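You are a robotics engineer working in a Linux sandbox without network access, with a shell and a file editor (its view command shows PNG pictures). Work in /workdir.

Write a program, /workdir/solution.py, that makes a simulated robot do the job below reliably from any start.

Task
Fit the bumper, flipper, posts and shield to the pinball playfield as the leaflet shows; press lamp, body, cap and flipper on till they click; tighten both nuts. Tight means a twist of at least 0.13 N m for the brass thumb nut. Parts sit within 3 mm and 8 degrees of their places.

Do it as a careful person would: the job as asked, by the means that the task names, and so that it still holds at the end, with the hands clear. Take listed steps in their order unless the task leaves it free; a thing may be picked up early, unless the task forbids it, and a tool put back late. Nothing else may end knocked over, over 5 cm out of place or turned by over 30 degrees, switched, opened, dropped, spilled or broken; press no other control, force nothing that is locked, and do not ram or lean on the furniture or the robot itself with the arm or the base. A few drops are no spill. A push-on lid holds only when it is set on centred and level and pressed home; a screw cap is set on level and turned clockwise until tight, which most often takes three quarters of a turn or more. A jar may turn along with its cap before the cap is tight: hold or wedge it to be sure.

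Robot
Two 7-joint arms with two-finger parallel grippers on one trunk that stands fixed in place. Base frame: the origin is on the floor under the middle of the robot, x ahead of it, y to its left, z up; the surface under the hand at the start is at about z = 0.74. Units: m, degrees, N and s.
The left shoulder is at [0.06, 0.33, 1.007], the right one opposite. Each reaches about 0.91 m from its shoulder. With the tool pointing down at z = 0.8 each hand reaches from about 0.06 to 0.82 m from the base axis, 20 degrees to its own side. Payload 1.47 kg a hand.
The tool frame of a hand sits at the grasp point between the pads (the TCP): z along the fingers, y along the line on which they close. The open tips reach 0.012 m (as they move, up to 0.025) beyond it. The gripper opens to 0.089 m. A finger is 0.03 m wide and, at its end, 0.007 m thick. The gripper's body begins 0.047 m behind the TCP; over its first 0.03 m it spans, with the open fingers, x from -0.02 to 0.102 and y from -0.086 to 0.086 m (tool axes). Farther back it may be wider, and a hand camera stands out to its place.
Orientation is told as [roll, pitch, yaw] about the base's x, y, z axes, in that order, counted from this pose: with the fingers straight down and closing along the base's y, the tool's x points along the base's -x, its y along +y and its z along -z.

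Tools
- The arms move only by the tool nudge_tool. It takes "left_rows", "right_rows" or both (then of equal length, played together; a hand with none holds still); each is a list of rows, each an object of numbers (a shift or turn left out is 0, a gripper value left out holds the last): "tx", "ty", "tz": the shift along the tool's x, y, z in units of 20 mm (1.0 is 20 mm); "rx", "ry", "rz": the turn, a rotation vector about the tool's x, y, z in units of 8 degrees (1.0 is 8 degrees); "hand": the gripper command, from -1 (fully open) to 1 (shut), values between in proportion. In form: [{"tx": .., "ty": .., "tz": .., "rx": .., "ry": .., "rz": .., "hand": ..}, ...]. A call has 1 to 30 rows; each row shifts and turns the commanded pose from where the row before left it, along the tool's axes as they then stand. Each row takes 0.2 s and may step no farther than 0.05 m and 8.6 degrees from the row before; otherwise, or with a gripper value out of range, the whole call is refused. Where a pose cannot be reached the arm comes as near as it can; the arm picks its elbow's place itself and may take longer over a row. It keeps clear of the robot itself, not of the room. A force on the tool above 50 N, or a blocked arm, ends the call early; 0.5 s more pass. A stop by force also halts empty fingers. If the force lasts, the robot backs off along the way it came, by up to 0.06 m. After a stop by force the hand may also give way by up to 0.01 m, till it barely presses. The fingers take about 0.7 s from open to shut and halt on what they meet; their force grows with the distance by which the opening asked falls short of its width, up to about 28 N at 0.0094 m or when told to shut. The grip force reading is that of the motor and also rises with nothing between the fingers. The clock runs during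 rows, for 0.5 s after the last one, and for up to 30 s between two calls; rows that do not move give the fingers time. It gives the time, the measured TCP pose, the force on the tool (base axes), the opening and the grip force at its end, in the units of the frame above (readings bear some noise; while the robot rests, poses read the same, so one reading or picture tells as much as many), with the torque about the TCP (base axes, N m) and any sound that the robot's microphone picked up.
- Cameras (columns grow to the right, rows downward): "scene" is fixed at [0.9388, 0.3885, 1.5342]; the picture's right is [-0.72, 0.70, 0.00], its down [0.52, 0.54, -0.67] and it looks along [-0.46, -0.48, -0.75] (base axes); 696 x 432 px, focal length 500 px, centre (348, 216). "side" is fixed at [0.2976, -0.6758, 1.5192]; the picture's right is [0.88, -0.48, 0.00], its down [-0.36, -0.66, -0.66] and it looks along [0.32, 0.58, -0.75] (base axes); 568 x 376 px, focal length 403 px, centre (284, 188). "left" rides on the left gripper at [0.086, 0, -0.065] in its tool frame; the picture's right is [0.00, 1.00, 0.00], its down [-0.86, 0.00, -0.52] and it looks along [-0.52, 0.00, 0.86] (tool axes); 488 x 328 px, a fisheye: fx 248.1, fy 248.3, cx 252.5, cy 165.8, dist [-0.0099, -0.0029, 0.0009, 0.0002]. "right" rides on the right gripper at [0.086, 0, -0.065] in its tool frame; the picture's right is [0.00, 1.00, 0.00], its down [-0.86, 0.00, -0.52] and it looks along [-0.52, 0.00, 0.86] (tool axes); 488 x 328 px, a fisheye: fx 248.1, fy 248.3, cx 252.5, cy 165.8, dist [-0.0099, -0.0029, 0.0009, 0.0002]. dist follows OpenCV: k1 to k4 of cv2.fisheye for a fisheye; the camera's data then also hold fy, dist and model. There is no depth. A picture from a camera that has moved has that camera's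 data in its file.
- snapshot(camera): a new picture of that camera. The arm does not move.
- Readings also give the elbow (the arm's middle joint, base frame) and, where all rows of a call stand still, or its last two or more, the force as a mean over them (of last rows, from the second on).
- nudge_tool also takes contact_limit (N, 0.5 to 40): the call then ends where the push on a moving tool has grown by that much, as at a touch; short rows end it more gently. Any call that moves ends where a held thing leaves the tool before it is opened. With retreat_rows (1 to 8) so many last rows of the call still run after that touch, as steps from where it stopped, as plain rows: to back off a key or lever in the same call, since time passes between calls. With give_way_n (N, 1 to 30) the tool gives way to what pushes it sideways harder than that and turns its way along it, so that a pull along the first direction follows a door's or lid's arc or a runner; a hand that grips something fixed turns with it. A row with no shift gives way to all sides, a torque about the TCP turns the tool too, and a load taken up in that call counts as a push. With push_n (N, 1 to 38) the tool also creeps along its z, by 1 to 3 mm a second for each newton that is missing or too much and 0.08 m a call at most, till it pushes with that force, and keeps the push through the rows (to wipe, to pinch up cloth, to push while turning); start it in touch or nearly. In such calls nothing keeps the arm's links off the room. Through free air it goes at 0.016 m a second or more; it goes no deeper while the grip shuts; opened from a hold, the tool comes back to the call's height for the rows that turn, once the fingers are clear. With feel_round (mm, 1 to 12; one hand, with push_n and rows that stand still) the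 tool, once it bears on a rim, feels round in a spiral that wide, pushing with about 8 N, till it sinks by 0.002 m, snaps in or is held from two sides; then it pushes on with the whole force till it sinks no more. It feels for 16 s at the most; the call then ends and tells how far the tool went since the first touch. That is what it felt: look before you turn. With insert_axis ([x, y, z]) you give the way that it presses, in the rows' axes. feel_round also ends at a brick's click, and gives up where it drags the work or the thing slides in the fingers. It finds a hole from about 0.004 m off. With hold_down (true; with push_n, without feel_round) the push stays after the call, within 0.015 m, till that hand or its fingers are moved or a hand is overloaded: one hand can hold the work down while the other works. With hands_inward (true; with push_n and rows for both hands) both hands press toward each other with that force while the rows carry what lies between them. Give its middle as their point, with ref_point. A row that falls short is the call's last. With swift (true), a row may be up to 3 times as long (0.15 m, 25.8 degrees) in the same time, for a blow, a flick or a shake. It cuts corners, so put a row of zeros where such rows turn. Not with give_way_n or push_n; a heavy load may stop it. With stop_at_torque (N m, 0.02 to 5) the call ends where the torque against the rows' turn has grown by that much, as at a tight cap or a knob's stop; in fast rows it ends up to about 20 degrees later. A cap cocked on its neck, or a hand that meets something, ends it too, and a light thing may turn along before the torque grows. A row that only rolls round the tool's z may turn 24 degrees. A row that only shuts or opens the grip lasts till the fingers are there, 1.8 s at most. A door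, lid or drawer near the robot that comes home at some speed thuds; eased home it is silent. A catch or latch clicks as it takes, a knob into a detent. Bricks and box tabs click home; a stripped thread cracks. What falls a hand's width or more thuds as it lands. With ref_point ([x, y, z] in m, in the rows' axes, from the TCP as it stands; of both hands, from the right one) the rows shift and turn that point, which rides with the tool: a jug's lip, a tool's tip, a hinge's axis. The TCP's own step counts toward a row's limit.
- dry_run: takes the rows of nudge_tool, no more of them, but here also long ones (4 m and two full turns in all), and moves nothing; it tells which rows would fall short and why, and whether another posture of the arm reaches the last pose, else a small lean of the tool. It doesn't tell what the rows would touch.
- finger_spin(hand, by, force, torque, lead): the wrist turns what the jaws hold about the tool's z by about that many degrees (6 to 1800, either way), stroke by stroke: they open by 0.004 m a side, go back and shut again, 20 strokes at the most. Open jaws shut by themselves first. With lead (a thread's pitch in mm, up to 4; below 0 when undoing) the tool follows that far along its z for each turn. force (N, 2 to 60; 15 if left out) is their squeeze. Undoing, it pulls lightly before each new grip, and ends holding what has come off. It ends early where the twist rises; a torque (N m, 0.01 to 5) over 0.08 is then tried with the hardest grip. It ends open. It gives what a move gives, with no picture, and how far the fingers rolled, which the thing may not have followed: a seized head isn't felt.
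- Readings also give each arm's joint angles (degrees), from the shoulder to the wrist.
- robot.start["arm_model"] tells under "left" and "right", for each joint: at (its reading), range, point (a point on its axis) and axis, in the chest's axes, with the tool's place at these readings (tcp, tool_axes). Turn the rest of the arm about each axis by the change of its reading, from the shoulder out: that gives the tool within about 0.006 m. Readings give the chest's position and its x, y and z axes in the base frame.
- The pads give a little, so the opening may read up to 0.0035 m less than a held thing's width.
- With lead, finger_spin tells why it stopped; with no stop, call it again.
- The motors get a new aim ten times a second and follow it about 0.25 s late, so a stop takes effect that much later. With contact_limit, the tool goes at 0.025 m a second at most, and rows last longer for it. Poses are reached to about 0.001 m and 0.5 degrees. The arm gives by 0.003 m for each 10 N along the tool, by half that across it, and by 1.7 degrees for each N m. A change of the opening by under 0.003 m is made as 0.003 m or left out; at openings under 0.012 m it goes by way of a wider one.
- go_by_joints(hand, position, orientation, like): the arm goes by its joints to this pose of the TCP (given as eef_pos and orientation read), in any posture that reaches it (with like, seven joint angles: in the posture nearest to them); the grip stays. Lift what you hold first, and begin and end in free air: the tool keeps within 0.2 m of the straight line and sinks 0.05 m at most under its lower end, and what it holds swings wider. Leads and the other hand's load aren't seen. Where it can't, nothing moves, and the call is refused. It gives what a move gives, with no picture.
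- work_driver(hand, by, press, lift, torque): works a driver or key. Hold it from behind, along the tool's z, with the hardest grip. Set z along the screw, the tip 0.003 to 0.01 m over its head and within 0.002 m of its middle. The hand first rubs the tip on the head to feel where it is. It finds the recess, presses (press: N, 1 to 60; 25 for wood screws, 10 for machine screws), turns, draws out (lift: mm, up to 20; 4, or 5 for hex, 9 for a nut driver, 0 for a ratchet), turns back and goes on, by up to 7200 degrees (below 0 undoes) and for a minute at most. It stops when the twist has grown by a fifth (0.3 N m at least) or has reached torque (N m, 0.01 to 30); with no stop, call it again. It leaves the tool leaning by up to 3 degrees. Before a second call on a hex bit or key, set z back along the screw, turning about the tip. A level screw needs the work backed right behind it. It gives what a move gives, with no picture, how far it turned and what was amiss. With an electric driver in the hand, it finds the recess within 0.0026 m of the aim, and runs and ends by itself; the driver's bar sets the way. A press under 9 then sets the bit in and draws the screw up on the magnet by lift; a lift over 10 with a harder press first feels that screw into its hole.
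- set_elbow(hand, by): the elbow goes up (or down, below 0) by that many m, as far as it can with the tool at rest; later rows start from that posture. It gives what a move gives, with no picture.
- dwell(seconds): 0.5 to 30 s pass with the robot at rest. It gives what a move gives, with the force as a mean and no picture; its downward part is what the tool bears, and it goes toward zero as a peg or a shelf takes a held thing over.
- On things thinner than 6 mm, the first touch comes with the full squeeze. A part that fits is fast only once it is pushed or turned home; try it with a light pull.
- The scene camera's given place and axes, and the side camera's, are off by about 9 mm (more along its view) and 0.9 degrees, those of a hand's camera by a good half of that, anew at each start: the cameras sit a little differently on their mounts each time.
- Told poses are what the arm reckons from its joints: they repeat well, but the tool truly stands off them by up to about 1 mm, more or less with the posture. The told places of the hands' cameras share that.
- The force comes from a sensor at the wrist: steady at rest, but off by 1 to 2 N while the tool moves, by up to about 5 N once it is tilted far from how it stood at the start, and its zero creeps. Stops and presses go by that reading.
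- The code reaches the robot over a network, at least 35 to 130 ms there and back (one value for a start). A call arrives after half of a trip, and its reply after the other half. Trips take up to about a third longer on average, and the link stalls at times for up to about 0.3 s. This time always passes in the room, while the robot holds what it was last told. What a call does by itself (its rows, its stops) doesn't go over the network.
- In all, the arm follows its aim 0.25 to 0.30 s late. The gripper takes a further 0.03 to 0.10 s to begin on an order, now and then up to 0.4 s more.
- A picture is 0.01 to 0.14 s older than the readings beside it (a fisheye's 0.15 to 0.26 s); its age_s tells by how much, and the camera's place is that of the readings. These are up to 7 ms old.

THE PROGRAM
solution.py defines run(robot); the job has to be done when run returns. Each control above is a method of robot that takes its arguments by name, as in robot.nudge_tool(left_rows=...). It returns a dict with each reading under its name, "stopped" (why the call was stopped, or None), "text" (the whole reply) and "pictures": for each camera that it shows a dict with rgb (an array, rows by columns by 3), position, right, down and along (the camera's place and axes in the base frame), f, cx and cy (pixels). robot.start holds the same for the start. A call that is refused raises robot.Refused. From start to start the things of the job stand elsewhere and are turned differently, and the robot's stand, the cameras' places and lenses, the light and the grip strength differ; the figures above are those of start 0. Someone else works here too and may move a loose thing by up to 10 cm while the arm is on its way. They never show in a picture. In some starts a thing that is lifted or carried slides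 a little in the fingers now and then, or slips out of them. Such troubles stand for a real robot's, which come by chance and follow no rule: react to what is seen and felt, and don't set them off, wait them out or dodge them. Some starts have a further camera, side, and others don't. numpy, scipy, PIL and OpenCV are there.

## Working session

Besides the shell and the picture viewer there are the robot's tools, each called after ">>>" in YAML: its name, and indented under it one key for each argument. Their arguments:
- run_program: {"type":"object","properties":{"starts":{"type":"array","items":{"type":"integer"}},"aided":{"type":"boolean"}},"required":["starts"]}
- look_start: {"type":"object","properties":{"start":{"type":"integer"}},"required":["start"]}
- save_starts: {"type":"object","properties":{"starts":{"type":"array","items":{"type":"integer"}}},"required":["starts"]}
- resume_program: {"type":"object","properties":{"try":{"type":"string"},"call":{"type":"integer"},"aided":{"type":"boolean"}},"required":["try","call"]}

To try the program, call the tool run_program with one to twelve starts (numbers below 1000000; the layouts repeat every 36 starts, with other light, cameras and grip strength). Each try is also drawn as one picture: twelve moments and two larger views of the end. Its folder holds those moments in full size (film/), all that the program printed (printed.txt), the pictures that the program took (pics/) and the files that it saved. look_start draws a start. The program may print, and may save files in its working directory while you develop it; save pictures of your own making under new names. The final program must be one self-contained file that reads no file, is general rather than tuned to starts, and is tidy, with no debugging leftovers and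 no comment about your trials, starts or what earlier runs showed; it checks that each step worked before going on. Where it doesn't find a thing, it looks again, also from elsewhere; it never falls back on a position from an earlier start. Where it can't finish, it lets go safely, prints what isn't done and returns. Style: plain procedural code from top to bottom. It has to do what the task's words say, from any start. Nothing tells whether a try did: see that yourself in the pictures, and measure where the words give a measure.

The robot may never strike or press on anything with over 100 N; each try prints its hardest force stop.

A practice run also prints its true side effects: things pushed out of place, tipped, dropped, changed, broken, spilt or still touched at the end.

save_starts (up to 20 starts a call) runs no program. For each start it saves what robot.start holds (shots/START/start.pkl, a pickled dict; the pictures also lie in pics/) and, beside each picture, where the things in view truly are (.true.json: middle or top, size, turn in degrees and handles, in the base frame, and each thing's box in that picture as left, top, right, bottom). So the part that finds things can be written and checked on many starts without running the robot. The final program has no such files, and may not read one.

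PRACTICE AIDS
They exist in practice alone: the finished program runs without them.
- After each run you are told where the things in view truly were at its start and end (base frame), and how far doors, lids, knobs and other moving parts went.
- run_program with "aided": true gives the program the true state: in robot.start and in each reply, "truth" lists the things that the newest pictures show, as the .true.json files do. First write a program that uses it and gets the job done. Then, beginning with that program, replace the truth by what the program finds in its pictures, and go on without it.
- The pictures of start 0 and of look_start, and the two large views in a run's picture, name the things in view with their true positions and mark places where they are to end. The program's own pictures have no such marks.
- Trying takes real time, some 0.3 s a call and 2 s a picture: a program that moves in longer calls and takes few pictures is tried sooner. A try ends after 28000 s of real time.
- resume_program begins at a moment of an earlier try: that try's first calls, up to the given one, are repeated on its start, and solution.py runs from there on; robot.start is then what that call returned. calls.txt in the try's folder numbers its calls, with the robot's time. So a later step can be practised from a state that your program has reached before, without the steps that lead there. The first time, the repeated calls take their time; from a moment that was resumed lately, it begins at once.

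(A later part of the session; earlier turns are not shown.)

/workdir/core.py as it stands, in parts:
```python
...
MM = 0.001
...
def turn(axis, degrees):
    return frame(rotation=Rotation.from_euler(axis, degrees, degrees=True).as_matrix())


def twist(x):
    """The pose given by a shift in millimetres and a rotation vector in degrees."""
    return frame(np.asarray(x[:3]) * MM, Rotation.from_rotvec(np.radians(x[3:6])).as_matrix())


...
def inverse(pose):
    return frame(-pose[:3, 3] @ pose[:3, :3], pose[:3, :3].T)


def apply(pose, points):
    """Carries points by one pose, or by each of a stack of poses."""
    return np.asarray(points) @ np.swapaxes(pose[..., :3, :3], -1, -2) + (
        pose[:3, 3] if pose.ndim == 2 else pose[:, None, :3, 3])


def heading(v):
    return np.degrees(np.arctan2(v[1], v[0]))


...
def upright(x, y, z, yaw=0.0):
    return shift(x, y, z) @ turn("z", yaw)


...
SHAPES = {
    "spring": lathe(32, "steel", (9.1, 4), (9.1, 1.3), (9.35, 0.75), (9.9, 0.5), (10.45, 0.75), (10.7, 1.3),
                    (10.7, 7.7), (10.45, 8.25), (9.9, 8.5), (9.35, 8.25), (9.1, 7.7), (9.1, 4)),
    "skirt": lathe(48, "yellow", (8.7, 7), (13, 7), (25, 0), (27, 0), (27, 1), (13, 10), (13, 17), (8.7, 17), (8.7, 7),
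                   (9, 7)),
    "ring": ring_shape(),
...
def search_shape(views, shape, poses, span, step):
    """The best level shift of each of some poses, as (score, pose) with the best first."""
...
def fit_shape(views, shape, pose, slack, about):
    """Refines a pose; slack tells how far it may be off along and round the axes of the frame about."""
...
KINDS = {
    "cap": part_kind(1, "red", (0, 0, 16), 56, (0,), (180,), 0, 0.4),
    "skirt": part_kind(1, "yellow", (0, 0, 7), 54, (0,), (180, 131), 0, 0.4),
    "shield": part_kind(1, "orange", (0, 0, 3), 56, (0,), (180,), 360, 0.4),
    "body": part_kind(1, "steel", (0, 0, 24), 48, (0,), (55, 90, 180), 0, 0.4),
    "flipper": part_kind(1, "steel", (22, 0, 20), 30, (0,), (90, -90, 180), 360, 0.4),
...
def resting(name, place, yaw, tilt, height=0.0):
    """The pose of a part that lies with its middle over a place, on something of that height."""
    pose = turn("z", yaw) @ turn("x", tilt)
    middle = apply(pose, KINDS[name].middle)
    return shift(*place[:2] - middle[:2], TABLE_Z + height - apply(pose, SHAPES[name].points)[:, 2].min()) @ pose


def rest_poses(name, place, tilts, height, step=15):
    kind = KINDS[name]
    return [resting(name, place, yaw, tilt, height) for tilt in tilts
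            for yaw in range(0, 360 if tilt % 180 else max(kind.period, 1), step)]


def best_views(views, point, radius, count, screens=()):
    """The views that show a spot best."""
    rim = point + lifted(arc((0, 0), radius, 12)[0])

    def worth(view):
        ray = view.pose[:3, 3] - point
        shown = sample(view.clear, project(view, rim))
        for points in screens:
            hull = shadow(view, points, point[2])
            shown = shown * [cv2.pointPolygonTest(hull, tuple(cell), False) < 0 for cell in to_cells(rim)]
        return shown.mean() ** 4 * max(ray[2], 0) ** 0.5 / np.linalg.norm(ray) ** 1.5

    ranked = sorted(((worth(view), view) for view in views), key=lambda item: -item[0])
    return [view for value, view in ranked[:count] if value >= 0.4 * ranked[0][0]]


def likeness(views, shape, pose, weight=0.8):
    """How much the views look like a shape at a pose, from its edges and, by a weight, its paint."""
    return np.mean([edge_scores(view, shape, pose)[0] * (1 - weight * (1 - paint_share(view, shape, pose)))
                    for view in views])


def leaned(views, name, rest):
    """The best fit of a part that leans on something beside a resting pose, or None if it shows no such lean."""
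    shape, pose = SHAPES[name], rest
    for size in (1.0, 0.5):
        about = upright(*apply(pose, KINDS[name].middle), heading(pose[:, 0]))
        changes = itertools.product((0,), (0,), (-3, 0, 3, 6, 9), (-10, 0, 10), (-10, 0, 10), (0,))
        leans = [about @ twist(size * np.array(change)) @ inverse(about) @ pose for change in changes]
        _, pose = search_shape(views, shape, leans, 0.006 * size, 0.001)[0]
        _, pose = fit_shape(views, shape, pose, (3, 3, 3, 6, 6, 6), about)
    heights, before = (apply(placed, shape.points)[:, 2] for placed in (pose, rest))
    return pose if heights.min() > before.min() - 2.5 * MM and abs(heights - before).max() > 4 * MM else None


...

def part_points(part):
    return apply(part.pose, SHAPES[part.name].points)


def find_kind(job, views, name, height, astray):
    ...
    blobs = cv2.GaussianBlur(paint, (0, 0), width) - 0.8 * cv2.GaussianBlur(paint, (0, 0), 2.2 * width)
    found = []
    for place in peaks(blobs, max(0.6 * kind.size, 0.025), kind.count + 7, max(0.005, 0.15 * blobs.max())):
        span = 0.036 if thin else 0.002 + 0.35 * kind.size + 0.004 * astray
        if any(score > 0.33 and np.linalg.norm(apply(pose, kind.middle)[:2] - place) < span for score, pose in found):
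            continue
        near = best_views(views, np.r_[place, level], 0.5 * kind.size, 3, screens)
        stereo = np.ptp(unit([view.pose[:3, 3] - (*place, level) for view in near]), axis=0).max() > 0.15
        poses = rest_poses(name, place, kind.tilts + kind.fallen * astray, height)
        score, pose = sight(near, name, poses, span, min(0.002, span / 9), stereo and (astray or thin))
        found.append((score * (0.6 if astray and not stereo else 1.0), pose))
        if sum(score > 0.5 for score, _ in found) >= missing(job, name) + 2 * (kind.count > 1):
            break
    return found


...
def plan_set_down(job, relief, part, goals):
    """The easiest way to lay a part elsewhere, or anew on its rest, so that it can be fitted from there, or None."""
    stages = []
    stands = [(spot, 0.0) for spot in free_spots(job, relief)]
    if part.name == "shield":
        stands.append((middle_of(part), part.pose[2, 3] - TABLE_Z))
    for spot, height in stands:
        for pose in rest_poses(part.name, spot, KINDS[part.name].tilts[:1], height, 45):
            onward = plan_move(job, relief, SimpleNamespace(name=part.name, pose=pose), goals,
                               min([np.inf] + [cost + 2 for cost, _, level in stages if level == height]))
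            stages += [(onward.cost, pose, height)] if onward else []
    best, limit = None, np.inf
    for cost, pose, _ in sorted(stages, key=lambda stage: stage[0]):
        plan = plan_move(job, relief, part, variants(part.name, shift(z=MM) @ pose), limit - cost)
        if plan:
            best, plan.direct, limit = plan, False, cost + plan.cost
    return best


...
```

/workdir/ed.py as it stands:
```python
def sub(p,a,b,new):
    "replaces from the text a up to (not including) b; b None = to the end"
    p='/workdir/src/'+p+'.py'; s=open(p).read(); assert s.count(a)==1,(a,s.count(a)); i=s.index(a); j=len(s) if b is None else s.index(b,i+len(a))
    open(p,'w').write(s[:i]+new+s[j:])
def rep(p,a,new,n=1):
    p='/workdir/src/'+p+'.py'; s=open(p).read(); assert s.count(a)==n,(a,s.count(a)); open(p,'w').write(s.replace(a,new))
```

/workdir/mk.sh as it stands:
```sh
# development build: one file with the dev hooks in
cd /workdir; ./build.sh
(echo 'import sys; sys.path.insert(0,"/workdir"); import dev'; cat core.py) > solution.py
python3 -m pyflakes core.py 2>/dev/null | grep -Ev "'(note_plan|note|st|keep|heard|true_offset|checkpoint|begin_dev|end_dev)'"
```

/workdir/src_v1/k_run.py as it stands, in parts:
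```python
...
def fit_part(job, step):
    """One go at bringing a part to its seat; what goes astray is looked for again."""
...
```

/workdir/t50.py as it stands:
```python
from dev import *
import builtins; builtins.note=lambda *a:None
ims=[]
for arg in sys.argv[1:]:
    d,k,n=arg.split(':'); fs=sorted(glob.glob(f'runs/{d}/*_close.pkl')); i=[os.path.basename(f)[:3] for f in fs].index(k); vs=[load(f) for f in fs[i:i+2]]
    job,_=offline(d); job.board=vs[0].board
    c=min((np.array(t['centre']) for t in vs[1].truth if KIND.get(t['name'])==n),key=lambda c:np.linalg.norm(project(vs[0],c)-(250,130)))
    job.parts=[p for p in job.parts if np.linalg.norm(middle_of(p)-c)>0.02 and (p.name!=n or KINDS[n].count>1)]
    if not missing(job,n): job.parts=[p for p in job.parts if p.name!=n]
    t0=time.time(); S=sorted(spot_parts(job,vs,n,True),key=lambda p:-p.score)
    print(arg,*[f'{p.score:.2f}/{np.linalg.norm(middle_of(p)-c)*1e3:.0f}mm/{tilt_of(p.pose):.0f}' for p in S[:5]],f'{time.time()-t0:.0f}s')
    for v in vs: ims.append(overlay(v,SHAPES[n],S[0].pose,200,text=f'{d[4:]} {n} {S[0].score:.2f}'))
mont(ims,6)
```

View /workdir/v/m.png

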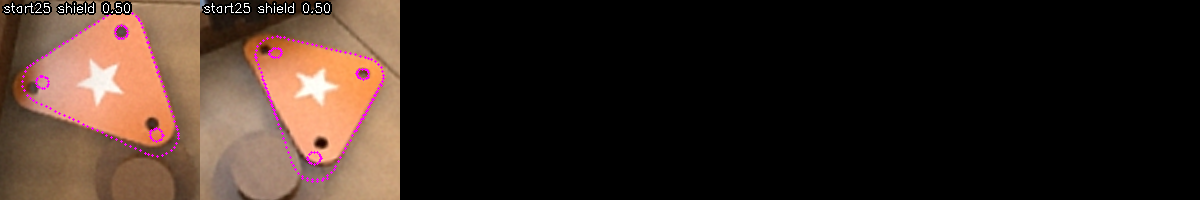

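```bash
cd /workdir && python3 - <<'E'
from ed import *
rep('f_find','''        poses = rest_poses(name, place, kind.tilts + kind.fallen * astray, height)
        score, pose = sight(near, name, poses, span, min(0.002, span / 9), stereo and (astray or thin))
''','''        fits = [sight(near, name, rest_poses(name, place, tilt, height), span, min(0.002, span / 9))
                for tilt in kind.tilts + kind.fallen * astray]
        best = max(score for score, _ in fits)
        if stereo and (astray or thin) and 0.04 < best < 0.6:
            fits += [leaned(near, name, pose) for score, pose in fits if score > 0.4 * best]
        score, pose = max(fits, key=lambda fit: fit[0])
''')
sub('f_find','def rest_poses','def best_views','''def rest_poses(name, place, tilt, height, step=15):
    yaws = range(0, 360 if tilt % 180 else max(KINDS[name].period, 1), step)
    return [resting(name, place, yaw, tilt, height) for yaw in yaws]


''')
sub('f_find','def leaned(','def part_points','''def fit_part(views, name, pose, slack):
    """Refines a loose part's pose; gives (likeness, pose), with the x axis level where the part is round."""
    about = upright(*apply(pose, KINDS[name].middle), heading(pose[:, 0]))
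    _, pose = fit_shape(views, SHAPES[name], pose, slack, about)
    if KINDS[name].period == 0 and abs(pose[2, 2]) < 0.99:
        pose = pose @ turn("z", heading(pose[2, :2]) - 90)
    return likeness(views, SHAPES[name], pose, 0.3 if name == "ring" else 0.8), pose


def sight(views, name, poses, span, step):
    """The best fit of a resting part near some poses, as (likeness, pose)."""
    spin = 10 if KINDS[name].period or abs(poses[0][2, 2]) < 0.9 else 0.1
    slack = (4, 4, 0.1, 2 if name == "ring" else 0.1, 0.1, spin)
    rough = search_shape(views[:2], SHAPES[name], poses, span, step)[:4]
    return max((fit_part(views, name, pose, slack) for _, pose in rough), key=lambda fit: fit[0])


def leaned(views, name, rest):
    """The best fit of a part that leans on something beside a resting pose; it scores only if the lean is plain."""
    shape, pose = SHAPES[name], rest
    for size in (1.0, 0.5):
        about = upright(*apply(pose, KINDS[name].middle), heading(pose[:, 0]))
        changes = itertools.product((0,), (0,), (-3, 0, 3, 6, 9), (-10, 0, 10), (-10, 0, 10), (0,))
        leans = [about @ twist(size * np.array(change)) @ inverse(about) @ pose for change in changes]
        _, pose = search_shape(views, shape, leans, 0.006 * size, 0.001)[0]
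        score, pose = fit_part(views, name, pose, (3, 3, 3, 6, 6, 6))
    heights, before = (apply(placed, shape.points)[:, 2] for placed in (pose, rest))
    plain = heights.min() > before.min() - 2.5 * MM and abs(heights - before).max() > 4 * MM
    return (score - 0.07) * plain, pose


''')
rep('h_plan','KINDS[part.name].tilts[:1], height, 45','KINDS[part.name].tilts[0], height, 45')
E
sh mk.sh; python3 t50.py 020_start25:111:shield 020_start25:053:flipper 018_start5:027:ring 020_start21:045:body
```

```text
020_start25:111:shield 0.70/8mm/0 0.31/18mm/180 0.24/21mm/180 0.23/18mm/180 0.22/15mm/180 40s
020_start25:053:flipper 0.64/9mm/90 0.15/130mm/0 0.14/112mm/180 0.13/405mm/90 0.13/195mm/0 36s
018_start5:027:ring 0.32/20mm/57 0.28/162mm/37 0.28/162mm/37 0.28/162mm/37 0.26/158mm/61 59s
020_start21:045:body 0.83/9mm/0 0.25/167mm/55 0.25/167mm/55 0.23/166mm/90 0.22/170mm/55 19s
```

>>> run_program:
  starts: [26,27,28,29,30,31,32,33,34,35,15,23]
  aided: true

```text
start 26: the program ran to its end; ended at 1048 s after 656 calls; force stops 0; side effects: none; picture: runs/022_start26/film.png
truly, at the start (base frame, m): pinball playfield piece middle [0.678, -0.088, 0.775], turned -99.0 degrees; skirt spring middle [0.543, 0.043, 0.744], turned -122.0 degrees; yellow bumper skirt middle [0.631, 0.227, 0.748], turned 23.0 degrees; kicker ring middle [0.623, 0.12, 0.753], turned -179.0 degrees; green star post middle [0.483, -0.211, 0.752], turned -24.0 degrees; green star post middle [0.543, -0.123, 0.752], turned 159.0 degrees; green star post middle [0.736, -0.39, 0.752], turned -96.0 degrees; orange slingshot shield middle [0.721, -0.291, 0.759], turned -100.0 degrees; orange bumper lamp middle [0.831, 0.036, 0.746], turned -35.0 degrees; white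 bumper body middle [0.727, 0.139, 0.755], turned -126.0 degrees; red bumper cap middle [0.754, 0.223, 0.75], turned 103.0 degrees; flipper bat middle [0.617, -0.281, 0.751], turned -165.0 degrees; brass thumb nut middle [0.48, -0.405, 0.746], turned -174.0 degrees; brass thumb nut middle [0.528, -0.192, 0.746], turned -46.0 degrees; round oak rest middle [0.726, -0.298, 0.749], turned -100.0 degrees
truly, at the end (base frame, m): pinball playfield piece middle [0.677, -0.088, 0.775], turned -100.0 degrees; skirt spring middle [0.708, -0.02, 0.778], turned -147.0 degrees; yellow bumper skirt middle [0.708, -0.02, 0.785], turned 13.0 degrees; kicker ring middle [0.707, -0.02, 0.782], turned 80.0 degrees; green star post middle [0.72, -0.205, 0.786], turned -34.0 degrees; green star post middle [0.677, -0.192, 0.786], turned 173.0 degrees; green star post middle [0.724, -0.155, 0.786], turned -76.0 degrees; orange slingshot shield middle [0.702, -0.177, 0.799], turned -100.0 degrees; orange bumper lamp middle [0.708, -0.021, 0.812], turned -157.0 degrees; white bumper body middle [0.708, -0.021, 0.811], turned -136.0 degrees; red bumper cap middle [0.708, -0.021, 0.83], turned 80.0 degrees; flipper bat middle [0.62, -0.145, 0.787], turned -100.0 degrees; brass thumb nut middle [0.72, -0.205, 0.807], turned -114.0 degrees; brass thumb nut middle [0.677, -0.192, 0.807], turned -72.0 degrees
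All parts are fitted.

start 27: the program ran to its end; ended at 970 s after 600 calls; force stops 0; side effects: none; picture: runs/022_start27/film.png
truly, at the start (base frame, m): pinball playfield piece middle [0.624, -0.142, 0.775], turned -81.0 degrees; skirt spring middle [0.589, 0.234, 0.744], turned 51.0 degrees; yellow bumper skirt middle [0.454, -0.11, 0.748], turned 17.0 degrees; kicker ring middle [0.621, 0.097, 0.753], turned 28.0 degrees; green star post middle [0.768, -0.476, 0.752], turned 4.0 degrees; green star post middle [0.369, -0.275, 0.752], turned 91.0 degrees; green star post middle [0.711, -0.349, 0.752], turned 157.0 degrees; orange slingshot shield middle [0.616, -0.403, 0.759], turned -63.0 degrees; orange bumper lamp middle [0.474, 0.093, 0.746], turned 56.0 degrees; white bumper body middle [0.524, 0.18, 0.755], turned 79.0 degrees; red bumper cap middle [0.444, -0.011, 0.75], turned -140.0 degrees; flipper bat middle [0.43, -0.199, 0.751], turned 143.0 degrees; brass thumb nut middle [0.509, -0.447, 0.746], turned 58.0 degrees; brass thumb nut middle [0.511, -0.509, 0.746], turned 138.0 degrees; drilled oak block middle [0.714, 0.107, 0.749], turned -99.0 degrees; cracked player middle [0.613, 0.368, 0.75], turned -99.0 degrees
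truly, at the end (base frame, m): pinball playfield piece middle [0.623, -0.144, 0.775], turned -81.0 degrees; skirt spring middle [0.632, -0.069, 0.778], turned 30.0 degrees; yellow bumper skirt middle [0.632, -0.07, 0.785], turned 10.0 degrees; kicker ring middle [0.633, -0.069, 0.782], turned -81.0 degrees; green star post middle [0.701, -0.241, 0.786], turned 58.0 degrees; green star post middle [0.656, -0.242, 0.786], turned 84.0 degrees; green star post middle [0.689, -0.192, 0.786], turned 104.0 degrees; orange slingshot shield middle [0.675, -0.22, 0.799], turned -81.0 degrees; orange bumper lamp middle [0.632, -0.07, 0.812], turned 83.0 degrees; white bumper body middle [0.632, -0.07, 0.811], turned 57.0 degrees; red bumper cap middle [0.632, -0.07, 0.83], turned -167.0 degrees; flipper bat middle [0.587, -0.216, 0.787], turned -80.0 degrees; brass thumb nut middle [0.701, -0.241, 0.807], turned 64.0 degrees; brass thumb nut middle [0.656, -0.242, 0.807], turned 127.0 degrees; red player middle [0.552, 0.499, 0.75], turned -99.0 degrees
All parts are fitted.

start 28: the program ran to its end; ended at 1169 s after 712 calls; force stops 0; side effects: none; picture: runs/022_start28/film.png
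truly, at the start (base frame, m): pinball playfield piece middle [0.716, -0.041, 0.775], turned -86.0 degrees; skirt spring middle [0.565, 0.226, 0.744], turned 88.0 degrees; yellow bumper skirt middle [0.537, 0.145, 0.748], turned -93.0 degrees; kicker ring middle [0.642, 0.351, 0.753], turned 53.0 degrees; green star post middle [0.563, -0.293, 0.752], turned -100.0 degrees; green star post middle [0.493, -0.102, 0.752], turned -83.0 degrees; green star post middle [0.925, -0.286, 0.752], turned -159.0 degrees; orange slingshot shield middle [0.746, -0.274, 0.759], turned -90.0 degrees; orange bumper lamp middle [0.506, 0.212, 0.746], turned -96.0 degrees; white bumper body middle [0.513, 0.01, 0.755], turned 16.0 degrees; red bumper cap middle [0.631, 0.172, 0.75], turned 95.0 degrees; flipper bat middle [0.467, -0.335, 0.751], turned 143.0 degrees; brass thumb nut middle [0.721, -0.385, 0.746], turned -149.0 degrees; brass thumb nut middle [0.55, -0.082, 0.746], turned -164.0 degrees; round oak rest middle [0.752, -0.28, 0.749], turned -90.0 degrees; drilled oak block middle [0.739, 0.224, 0.749], turned -91.0 degrees
truly, at the end (base frame, m): pinball playfield piece middle [0.715, -0.044, 0.775], turned -86.0 degrees; skirt spring middle [0.73, 0.03, 0.778], turned 32.0 degrees; yellow bumper skirt middle [0.73, 0.03, 0.785], turned -140.0 degrees; kicker ring middle [0.731, 0.03, 0.782], turned 94.0 degrees; green star post middle [0.739, -0.145, 0.786], turned -127.0 degrees; green star post middle [0.776, -0.098, 0.786], turned 129.0 degrees; green star post middle [0.784, -0.148, 0.786], turned -83.0 degrees; orange slingshot shield middle [0.76, -0.124, 0.799], turned -86.0 degrees; orange bumper lamp middle [0.73, 0.029, 0.812], turned 112.0 degrees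; white bumper body middle [0.73, 0.029, 0.811], turned 20.0 degrees; red bumper cap middle [0.73, 0.029, 0.83], turned 83.0 degrees; flipper bat middle [0.673, -0.112, 0.787], turned -86.0 degrees; brass thumb nut middle [0.739, -0.144, 0.807], turned -149.0 degrees; brass thumb nut middle [0.784, -0.148, 0.807], turned -149.0 degrees; red player middle [0.526, 0.59, 0.75], turned -91.0 degrees
All parts are fitted.

start 29: the program ran to its end; ended at 930 s after 595 calls; force stops 0; side effects: none; picture: runs/022_start29/film.png
truly, at the start (base frame, m): pinball playfield piece middle [0.571, 0.191, 0.775], turned -80.0 degrees; skirt spring middle [0.352, 0.375, 0.744], turned -180.0 degrees; yellow bumper skirt middle [0.332, 0.516, 0.748], turned 11.0 degrees; kicker ring middle [0.56, 0.576, 0.753], turned -70.0 degrees; green star post middle [0.849, -0.03, 0.752], turned 19.0 degrees; green star post middle [0.466, 0.02, 0.752], turned 36.0 degrees; green star post middle [0.722, -0.119, 0.752], turned -178.0 degrees; orange slingshot shield middle [0.676, -0.05, 0.759], turned -49.0 degrees; orange bumper lamp middle [0.414, 0.417, 0.746], turned -95.0 degrees; white bumper body middle [0.417, 0.356, 0.755], turned -173.0 degrees; red bumper cap middle [0.404, 0.568, 0.75], turned 69.0 degrees; flipper bat middle [0.426, 0.165, 0.751], turned 122.0 degrees; brass thumb nut middle [0.774, 0.075, 0.746], turned -43.0 degrees; brass thumb nut middle [0.556, -0.02, 0.746], turned -25.0 degrees; drilled oak block middle [0.624, 0.471, 0.749], turned -79.0 degrees; cracked player middle [0.44, 0.683, 0.75], turned -79.0 degrees
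truly, at the end (base frame, m): pinball playfield piece middle [0.569, 0.19, 0.775], turned -80.0 degrees; yellow bumper skirt middle [0.577, 0.264, 0.785], turned -25.0 degrees; kicker ring middle [0.576, 0.263, 0.782], turned -80.0 degrees; green star post middle [0.649, 0.093, 0.786], turned 74.0 degrees; green star post middle [0.637, 0.142, 0.786], turned 31.0 degrees; green star post middle [0.604, 0.092, 0.786], turned -155.0 degrees; orange slingshot shield middle [0.623, 0.115, 0.799], turned -81.0 degrees; white bumper body middle [0.577, 0.264, 0.811], turned 91.0 degrees; red bumper cap middle [0.577, 0.264, 0.83], turned -27.0 degrees; flipper bat middle [0.535, 0.117, 0.787], turned -80.0 degrees; brass thumb nut middle [0.648, 0.093, 0.807], turned -53.0 degrees; brass thumb nut middle [0.604, 0.092, 0.807], turned -32.0 degrees; cracked player middle [0.44, 0.683, 0.75], turned -79.0 degrees; red player middle [0.339, 0.785, 0.75], turned -79.0 degrees; red player middle [0.417, 0.8, 0.75], turned -79.0 degrees
All parts are fitted.

start 30: the program ran to its end; ended at 929 s after 610 calls; force stops 0; side effects: none; picture: runs/022_start30/film.png
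truly, at the start (base frame, m): pinball playfield piece middle [0.639, 0.042, 0.775], turned -91.0 degrees; skirt spring middle [0.474, 0.385, 0.744], turned 39.0 degrees; yellow bumper skirt middle [0.556, 0.459, 0.748], turned 177.0 degrees; kicker ring middle [0.439, 0.266, 0.753], turned -146.0 degrees; green star post middle [0.532, -0.162, 0.752], turned 60.0 degrees; green star post middle [0.495, -0.046, 0.752], turned 105.0 degrees; green star post middle [0.633, -0.25, 0.752], turned -67.0 degrees; orange slingshot shield middle [0.723, -0.147, 0.759], turned -87.0 degrees; orange bumper lamp middle [0.509, 0.036, 0.746], turned 6.0 degrees; white bumper body middle [0.556, 0.344, 0.755], turned 162.0 degrees; red bumper cap middle [0.41, 0.156, 0.75], turned 152.0 degrees; flipper bat middle [0.459, -0.156, 0.751], turned 149.0 degrees; brass thumb nut middle [0.496, -0.26, 0.746], turned 113.0 degrees; brass thumb nut middle [0.594, -0.149, 0.746], turned 4.0 degrees; round oak rest middle [0.729, -0.153, 0.749], turned -87.0 degrees; drilled oak block middle [0.669, 0.329, 0.749], turned -85.0 degrees
truly, at the end (base frame, m): pinball playfield piece middle [0.635, 0.04, 0.775], turned -91.0 degrees; skirt spring middle [0.657, 0.111, 0.778], turned 7.0 degrees; yellow bumper skirt middle [0.657, 0.112, 0.785], turned 146.0 degrees; kicker ring middle [0.657, 0.112, 0.782], turned 88.0 degrees; green star post middle [0.695, -0.07, 0.786], turned 59.0 degrees; green star post middle [0.651, -0.063, 0.786], turned 104.0 degrees; green star post middle [0.692, -0.02, 0.786], turned -54.0 degrees; orange slingshot shield middle [0.673, -0.044, 0.799], turned -91.0 degrees; orange bumper lamp middle [0.657, 0.111, 0.812], turned 89.0 degrees; white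 bumper body middle [0.657, 0.111, 0.811], turned 56.0 degrees; red bumper cap middle [0.657, 0.111, 0.83], turned 166.0 degrees; flipper bat middle [0.587, -0.025, 0.787], turned -91.0 degrees; brass thumb nut middle [0.694, -0.07, 0.807], turned 77.0 degrees; brass thumb nut middle [0.65, -0.063, 0.807], turned 0.0 degrees; red player middle [0.418, 0.671, 0.75], turned -85.0 degrees; cracked player middle [0.508, 0.558, 0.75], turned -85.0 degrees
All parts are fitted.

start 31: the program ran to its end; ended at 984 s after 623 calls; force stops 0; side effects: none; picture: runs/022_start31/film.png
truly, at the start (base frame, m): pinball playfield piece middle [0.521, 0.388, 0.775], turned -47.0 degrees; skirt spring middle [0.654, 0.476, 0.744], turned -72.0 degrees; yellow bumper skirt middle [0.316, 0.526, 0.748], turned -145.0 degrees; kicker ring middle [0.576, 0.744, 0.753], turned 91.0 degrees; green star post middle [0.406, 0.329, 0.752], turned 142.0 degrees; green star post middle [0.398, 0.256, 0.752], turned 56.0 degrees; green star post middle [0.622, 0.125, 0.752], turned -40.0 degrees; orange slingshot shield middle [0.696, 0.232, 0.759], turned -52.0 degrees; orange bumper lamp middle [0.597, 0.566, 0.746], turned 164.0 degrees; white bumper body middle [0.324, 0.372, 0.755], turned 107.0 degrees; red bumper cap middle [0.282, 0.629, 0.75], turned -12.0 degrees; flipper bat middle [0.542, 0.115, 0.751], turned -66.0 degrees; brass thumb nut middle [0.799, 0.24, 0.746], turned -77.0 degrees; brass thumb nut middle [0.654, 0.068, 0.746], turned -156.0 degrees; drilled oak block middle [0.454, 0.659, 0.749], turned -51.0 degrees; pinball leaflet middle [0.794, 0.559, 0.873], turned -50.0 degrees
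truly, at the end (base frame, m): pinball playfield piece middle [0.52, 0.389, 0.775], turned -47.0 degrees; skirt spring middle [0.484, 0.455, 0.778], turned -44.0 degrees; yellow bumper skirt middle [0.485, 0.455, 0.785], turned -161.0 degrees; kicker ring middle [0.486, 0.456, 0.782], turned -47.0 degrees; green star post middle [0.638, 0.352, 0.786], turned 120.0 degrees; green star post middle [0.603, 0.326, 0.786], turned 62.0 degrees; green star post middle [0.601, 0.386, 0.786], turned -12.0 degrees; orange slingshot shield middle [0.606, 0.355, 0.799], turned -47.0 degrees; orange bumper lamp middle [0.485, 0.455, 0.812], turned 87.0 degrees; white bumper body middle [0.485, 0.455, 0.811], turned 104.0 degrees; red bumper cap middle [0.485, 0.455, 0.83], turned -66.0 degrees; flipper bat middle [0.531, 0.309, 0.787], turned -46.0 degrees; brass thumb nut middle [0.639, 0.352, 0.807], turned -171.0 degrees; brass thumb nut middle [0.602, 0.327, 0.807], turned -146.0 degrees; drilled oak block middle [0.454, 0.659, 0.749], turned -51.0 degrees; cracked player middle [0.194, 0.761, 0.75], turned -51.0 degrees
All parts are fitted.

start 32: the program ran to its end; ended at 1458 s after 864 calls; force stops 0; side effects: none; picture: runs/022_start32/film.png
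truly, at the start (base frame, m): pinball playfield piece middle [0.634, -0.01, 0.775], turned 173.0 degrees; skirt spring middle [0.59, 0.376, 0.744], turned 21.0 degrees; yellow bumper skirt middle [0.564, 0.307, 0.748], turned -41.0 degrees; kicker ring middle [0.752, 0.227, 0.759], turned -5.0 degrees; green star post middle [0.607, -0.279, 0.752], turned 73.0 degrees; green star post middle [0.821, -0.383, 0.752], turned -176.0 degrees; green star post middle [0.521, -0.305, 0.752], turned -134.0 degrees; orange slingshot shield middle [0.647, -0.172, 0.759], turned -124.0 degrees; orange bumper lamp middle [0.499, 0.218, 0.746], turned 94.0 degrees; white bumper body middle [0.922, 0.208, 0.755], turned -178.0 degrees; red bumper cap middle [0.581, 0.166, 0.75], turned -82.0 degrees; flipper bat middle [0.731, -0.265, 0.751], turned -86.0 degrees; brass thumb nut middle [0.576, -0.165, 0.746], turned 18.0 degrees; brass thumb nut middle [0.447, -0.172, 0.746], turned 161.0 degrees; round oak rest middle [0.648, -0.18, 0.749], turned -124.0 degrees; drilled oak block middle [0.748, 0.195, 0.749], turned -107.0 degrees
truly, at the end (base frame, m): 
Not done: skirt

start 33: the program ran to its end; ended at 3886 s after 1939 calls; force stops 0; side effects: none; picture: runs/022_start33/film.png
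truly, at the start (base frame, m): pinball playfield piece middle [0.698, 0.113, 0.775], turned -79.0 degrees; skirt spring middle [0.803, 0.41, 0.744], turned -48.0 degrees; yellow bumper skirt middle [0.476, 0.385, 0.748], turned -150.0 degrees; kicker ring middle [0.544, 0.187, 0.753], turned 102.0 degrees; green star post middle [0.55, 0.123, 0.752], turned -11.0 degrees; green star post middle [0.547, -0.09, 0.752], turned 49.0 degrees; green star post middle [0.58, 0.047, 0.752], turned -15.0 degrees; orange slingshot shield middle [0.853, 0.026, 0.759], turned -80.0 degrees; orange bumper lamp middle [0.821, 0.25, 0.746], turned -107.0 degrees; white bumper body middle [0.516, 0.063, 0.755], turned -165.0 degrees; red bumper cap middle [0.556, 0.289, 0.75], turned -99.0 degrees; flipper bat middle [0.633, -0.104, 0.751], turned 53.0 degrees; brass thumb nut middle [0.699, -0.191, 0.746], turned 25.0 degrees; brass thumb nut middle [0.831, -0.179, 0.746], turned -125.0 degrees
truly, at the end (base frame, m): pinball playfield piece middle [0.697, 0.113, 0.775], turned -80.0 degrees; yellow bumper skirt middle [0.704, 0.187, 0.785], turned 175.0 degrees; kicker ring middle [0.705, 0.188, 0.782], turned 100.0 degrees; green star post middle [0.777, 0.017, 0.786], turned 44.0 degrees; green star post middle [0.764, 0.065, 0.786], turned 73.0 degrees; green star post middle [0.733, 0.015, 0.786], turned -35.0 degrees; orange slingshot shield middle [0.853, 0.026, 0.759], turned -80.0 degrees; white bumper body middle [0.704, 0.187, 0.811], turned -154.0 degrees; red bumper cap middle [0.704, 0.187, 0.83], turned -119.0 degrees; flipper bat middle [0.663, 0.04, 0.787], turned -80.0 degrees; brass thumb nut middle [0.777, 0.018, 0.804], turned -169.0 degrees; brass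 thumb nut middle [0.733, 0.016, 0.804], turned -12.0 degrees; red player middle [0.453, 0.704, 0.75], turned -79.0 degrees; cracked player middle [0.555, 0.602, 0.75], turned -79.0 degrees
Not done: shield, nut, nut

start 34: the program ran to its end; ended at 890 s after 571 calls; force stops 0; side effects: none; picture: runs/022_start34/film.png
truly, at the start (base frame, m): pinball playfield piece middle [0.603, 0.201, 0.775], turned -81.0 degrees; skirt spring middle [0.468, 0.551, 0.744], turned -56.0 degrees; yellow bumper skirt middle [0.591, 0.601, 0.748], turned 177.0 degrees; kicker ring middle [0.726, 0.359, 0.753], turned -135.0 degrees; green star post middle [0.757, 0.119, 0.752], turned -9.0 degrees; green star post middle [0.732, 0.254, 0.752], turned -34.0 degrees; green star post middle [0.454, 0.204, 0.752], turned -78.0 degrees; orange slingshot shield middle [0.758, 0.008, 0.759], turned -63.0 degrees; orange bumper lamp middle [0.418, 0.572, 0.746], turned -174.0 degrees; white bumper body middle [0.565, 0.482, 0.755], turned -146.0 degrees; red bumper cap middle [0.47, 0.417, 0.75], turned -65.0 degrees; flipper bat middle [0.555, -0.03, 0.751], turned -72.0 degrees; brass thumb nut middle [0.618, -0.051, 0.746], turned 22.0 degrees; brass thumb nut middle [0.476, 0.043, 0.746], turned 68.0 degrees; round oak rest middle [0.766, 0.006, 0.749], turned -63.0 degrees
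truly, at the end (base frame, m): pinball playfield piece middle [0.6, 0.201, 0.775], turned -82.0 degrees; yellow bumper skirt middle [0.61, 0.275, 0.785], turned 140.0 degrees; kicker ring middle [0.612, 0.275, 0.782], turned 98.0 degrees; green star post middle [0.677, 0.102, 0.786], turned -15.0 degrees; green star post middle [0.633, 0.102, 0.786], turned -26.0 degrees; green star post middle [0.666, 0.151, 0.786], turned -85.0 degrees; orange slingshot shield middle [0.651, 0.123, 0.799], turned -82.0 degrees; orange bumper lamp middle [0.61, 0.275, 0.812], turned 83.0 degrees; white bumper body middle [0.61, 0.275, 0.811], turned 132.0 degrees; red bumper cap middle [0.61, 0.275, 0.83], turned -86.0 degrees; flipper bat middle [0.564, 0.129, 0.787], turned -81.0 degrees; brass thumb nut middle [0.677, 0.103, 0.807], turned 28.0 degrees; brass thumb nut middle [0.632, 0.102, 0.807], turned 56.0 degrees; cracked player middle [0.483, 0.696, 0.75], turned -81.0 degrees; red player middle [0.386, 0.803, 0.75], turned -81.0 degrees
All parts are fitted.

start 35: the program ran to its end; ended at 992 s after 620 calls; force stops 0; side effects: none; picture: runs/022_start35/film.png
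truly, at the start (base frame, m): pinball playfield piece middle [0.724, -0.036, 0.775], turned -103.0 degrees; skirt spring middle [0.497, -0.025, 0.744], turned -28.0 degrees; yellow bumper skirt middle [0.705, 0.21, 0.748], turned 129.0 degrees; kicker ring middle [0.591, 0.123, 0.753], turned -137.0 degrees; green star post middle [0.518, -0.132, 0.752], turned -127.0 degrees; green star post middle [0.526, -0.196, 0.752], turned 33.0 degrees; green star post middle [0.535, -0.07, 0.752], turned -57.0 degrees; orange slingshot shield middle [0.746, -0.272, 0.759], turned -96.0 degrees; orange bumper lamp middle [0.622, 0.379, 0.746], turned -72.0 degrees; white bumper body middle [0.491, 0.203, 0.755], turned -40.0 degrees; red bumper cap middle [0.74, 0.324, 0.75], turned 11.0 degrees; flipper bat middle [0.466, -0.307, 0.751], turned -11.0 degrees; brass thumb nut middle [0.591, -0.076, 0.746], turned -22.0 degrees; brass thumb nut middle [0.553, -0.249, 0.746], turned -1.0 degrees; round oak rest middle [0.751, -0.279, 0.749], turned -96.0 degrees
truly, at the end (base frame, m): pinball playfield piece middle [0.723, -0.036, 0.775], turned -103.0 degrees; skirt spring middle [0.758, 0.031, 0.778], turned 35.0 degrees; yellow bumper skirt middle [0.758, 0.03, 0.785], turned 87.0 degrees; kicker ring middle [0.756, 0.03, 0.782], turned 77.0 degrees; green star post middle [0.718, -0.139, 0.786], turned -140.0 degrees; green star post middle [0.759, -0.154, 0.786], turned -25.0 degrees; green star post middle [0.767, -0.105, 0.786], turned -39.0 degrees; orange slingshot shield middle [0.743, -0.125, 0.799], turned -103.0 degrees; white bumper body middle [0.758, 0.03, 0.811], turned -38.0 degrees; red bumper cap middle [0.758, 0.03, 0.83], turned 13.0 degrees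; flipper bat middle [0.663, -0.09, 0.787], turned -102.0 degrees; brass thumb nut middle [0.76, -0.155, 0.807], turned -52.0 degrees; brass thumb nut middle [0.718, -0.139, 0.807], turned -15.0 degrees
All parts are fitted.

start 15: the program ran to its end; ended at 992 s after 625 calls; force stops 0; side effects: none; picture: runs/022_start15/film.png
truly, at the start (base frame, m): pinball playfield piece middle [0.636, 0.003, 0.775], turned -92.0 degrees; skirt spring middle [0.686, 0.193, 0.744], turned 58.0 degrees; yellow bumper skirt middle [0.492, 0.259, 0.748], turned -151.0 degrees; kicker ring middle [0.622, 0.405, 0.753], turned 132.0 degrees; green star post middle [0.797, -0.256, 0.752], turned 71.0 degrees; green star post middle [0.758, -0.202, 0.752], turned -59.0 degrees; green star post middle [0.587, -0.212, 0.752], turned 67.0 degrees; orange slingshot shield middle [0.657, -0.232, 0.759], turned -125.0 degrees; orange bumper lamp middle [0.701, 0.372, 0.746], turned 40.0 degrees; white bumper body middle [0.653, 0.271, 0.755], turned -119.0 degrees; red bumper cap middle [0.502, 0.161, 0.75], turned 163.0 degrees; flipper bat middle [0.442, -0.008, 0.751], turned -19.0 degrees; brass thumb nut middle [0.901, -0.301, 0.746], turned -100.0 degrees; brass thumb nut middle [0.515, -0.227, 0.746], turned 110.0 degrees; round oak rest middle [0.659, -0.241, 0.749], turned -125.0 degrees
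truly, at the end (base frame, m): pinball playfield piece middle [0.634, 0.004, 0.775], turned -92.0 degrees; skirt spring middle [0.656, 0.075, 0.778], turned 41.0 degrees; yellow bumper skirt middle [0.657, 0.075, 0.785], turned -152.0 degrees; kicker ring middle [0.655, 0.075, 0.782], turned 88.0 degrees; green star post middle [0.649, -0.099, 0.786], turned 111.0 degrees; green star post middle [0.692, -0.106, 0.786], turned -90.0 degrees; green star post middle [0.691, -0.056, 0.786], turned 125.0 degrees; orange slingshot shield middle [0.671, -0.081, 0.799], turned -92.0 degrees; orange bumper lamp middle [0.657, 0.075, 0.812], turned 68.0 degrees; white bumper body middle [0.657, 0.075, 0.811], turned 149.0 degrees; red bumper cap middle [0.657, 0.075, 0.83], turned 161.0 degrees; flipper bat middle [0.586, -0.06, 0.787], turned -92.0 degrees; brass thumb nut middle [0.693, -0.106, 0.807], turned -42.0 degrees; brass thumb nut middle [0.649, -0.099, 0.807], turned 105.0 degrees
All parts are fitted.

start 23: the program ran to its end; ended at 1566 s after 813 calls; force stops 0; side effects: none; picture: runs/022_start23/film.png
truly, at the start (base frame, m): pinball playfield piece middle [0.642, -0.139, 0.775], turned -98.0 degrees; skirt spring middle [0.65, 0.067, 0.744], turned 155.0 degrees; yellow bumper skirt middle [0.501, 0.239, 0.748], turned 43.0 degrees; kicker ring middle [0.825, 0.149, 0.753], turned -172.0 degrees; green star post middle [0.758, -0.165, 0.752], turned -7.0 degrees; green star post middle [0.489, -0.29, 0.752], turned 150.0 degrees; green star post middle [0.751, -0.41, 0.752], turned -20.0 degrees; orange slingshot shield middle [0.686, -0.364, 0.759], turned -120.0 degrees; orange bumper lamp middle [0.752, 0.274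, 0.746], turned 173.0 degrees; white bumper body middle [0.49, -0.161, 0.755], turned -166.0 degrees; red bumper cap middle [0.464, 0.034, 0.75], turned -12.0 degrees; flipper bat middle [0.563, -0.462, 0.751], turned -6.0 degrees; brass thumb nut middle [0.488, -0.428, 0.746], turned -132.0 degrees; brass thumb nut middle [0.578, -0.311, 0.746], turned -78.0 degrees; round oak rest middle [0.688, -0.373, 0.749], turned -120.0 degrees
truly, at the end (base frame, m): pinball playfield piece middle [0.641, -0.14, 0.775], turned -98.0 degrees; skirt spring middle [0.671, -0.071, 0.778], turned 117.0 degrees; yellow bumper skirt middle [0.67, -0.071, 0.785], turned 19.0 degrees; kicker ring middle [0.673, -0.071, 0.782], turned 82.0 degrees; green star post middle [0.686, -0.256, 0.786], turned -31.0 degrees; green star post middle [0.689, -0.206, 0.786], turned 157.0 degrees; green star post middle [0.643, -0.243, 0.786], turned 93.0 degrees; orange slingshot shield middle [0.668, -0.229, 0.799], turned -99.0 degrees; orange bumper lamp middle [0.671, -0.071, 0.812], turned -179.0 degrees; white bumper body middle [0.671, -0.071, 0.811], turned -160.0 degrees; red bumper cap middle [0.671, -0.071, 0.83], turned -36.0 degrees; flipper bat middle [0.585, -0.198, 0.787], turned -98.0 degrees; brass thumb nut middle [0.643, -0.243, 0.807], turned -132.0 degrees; brass thumb nut middle [0.686, -0.256, 0.807], turned -178.0 degrees; red player middle [0.558, 0.528, 0.75], turned -97.0 degrees
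All parts are fitted.
```

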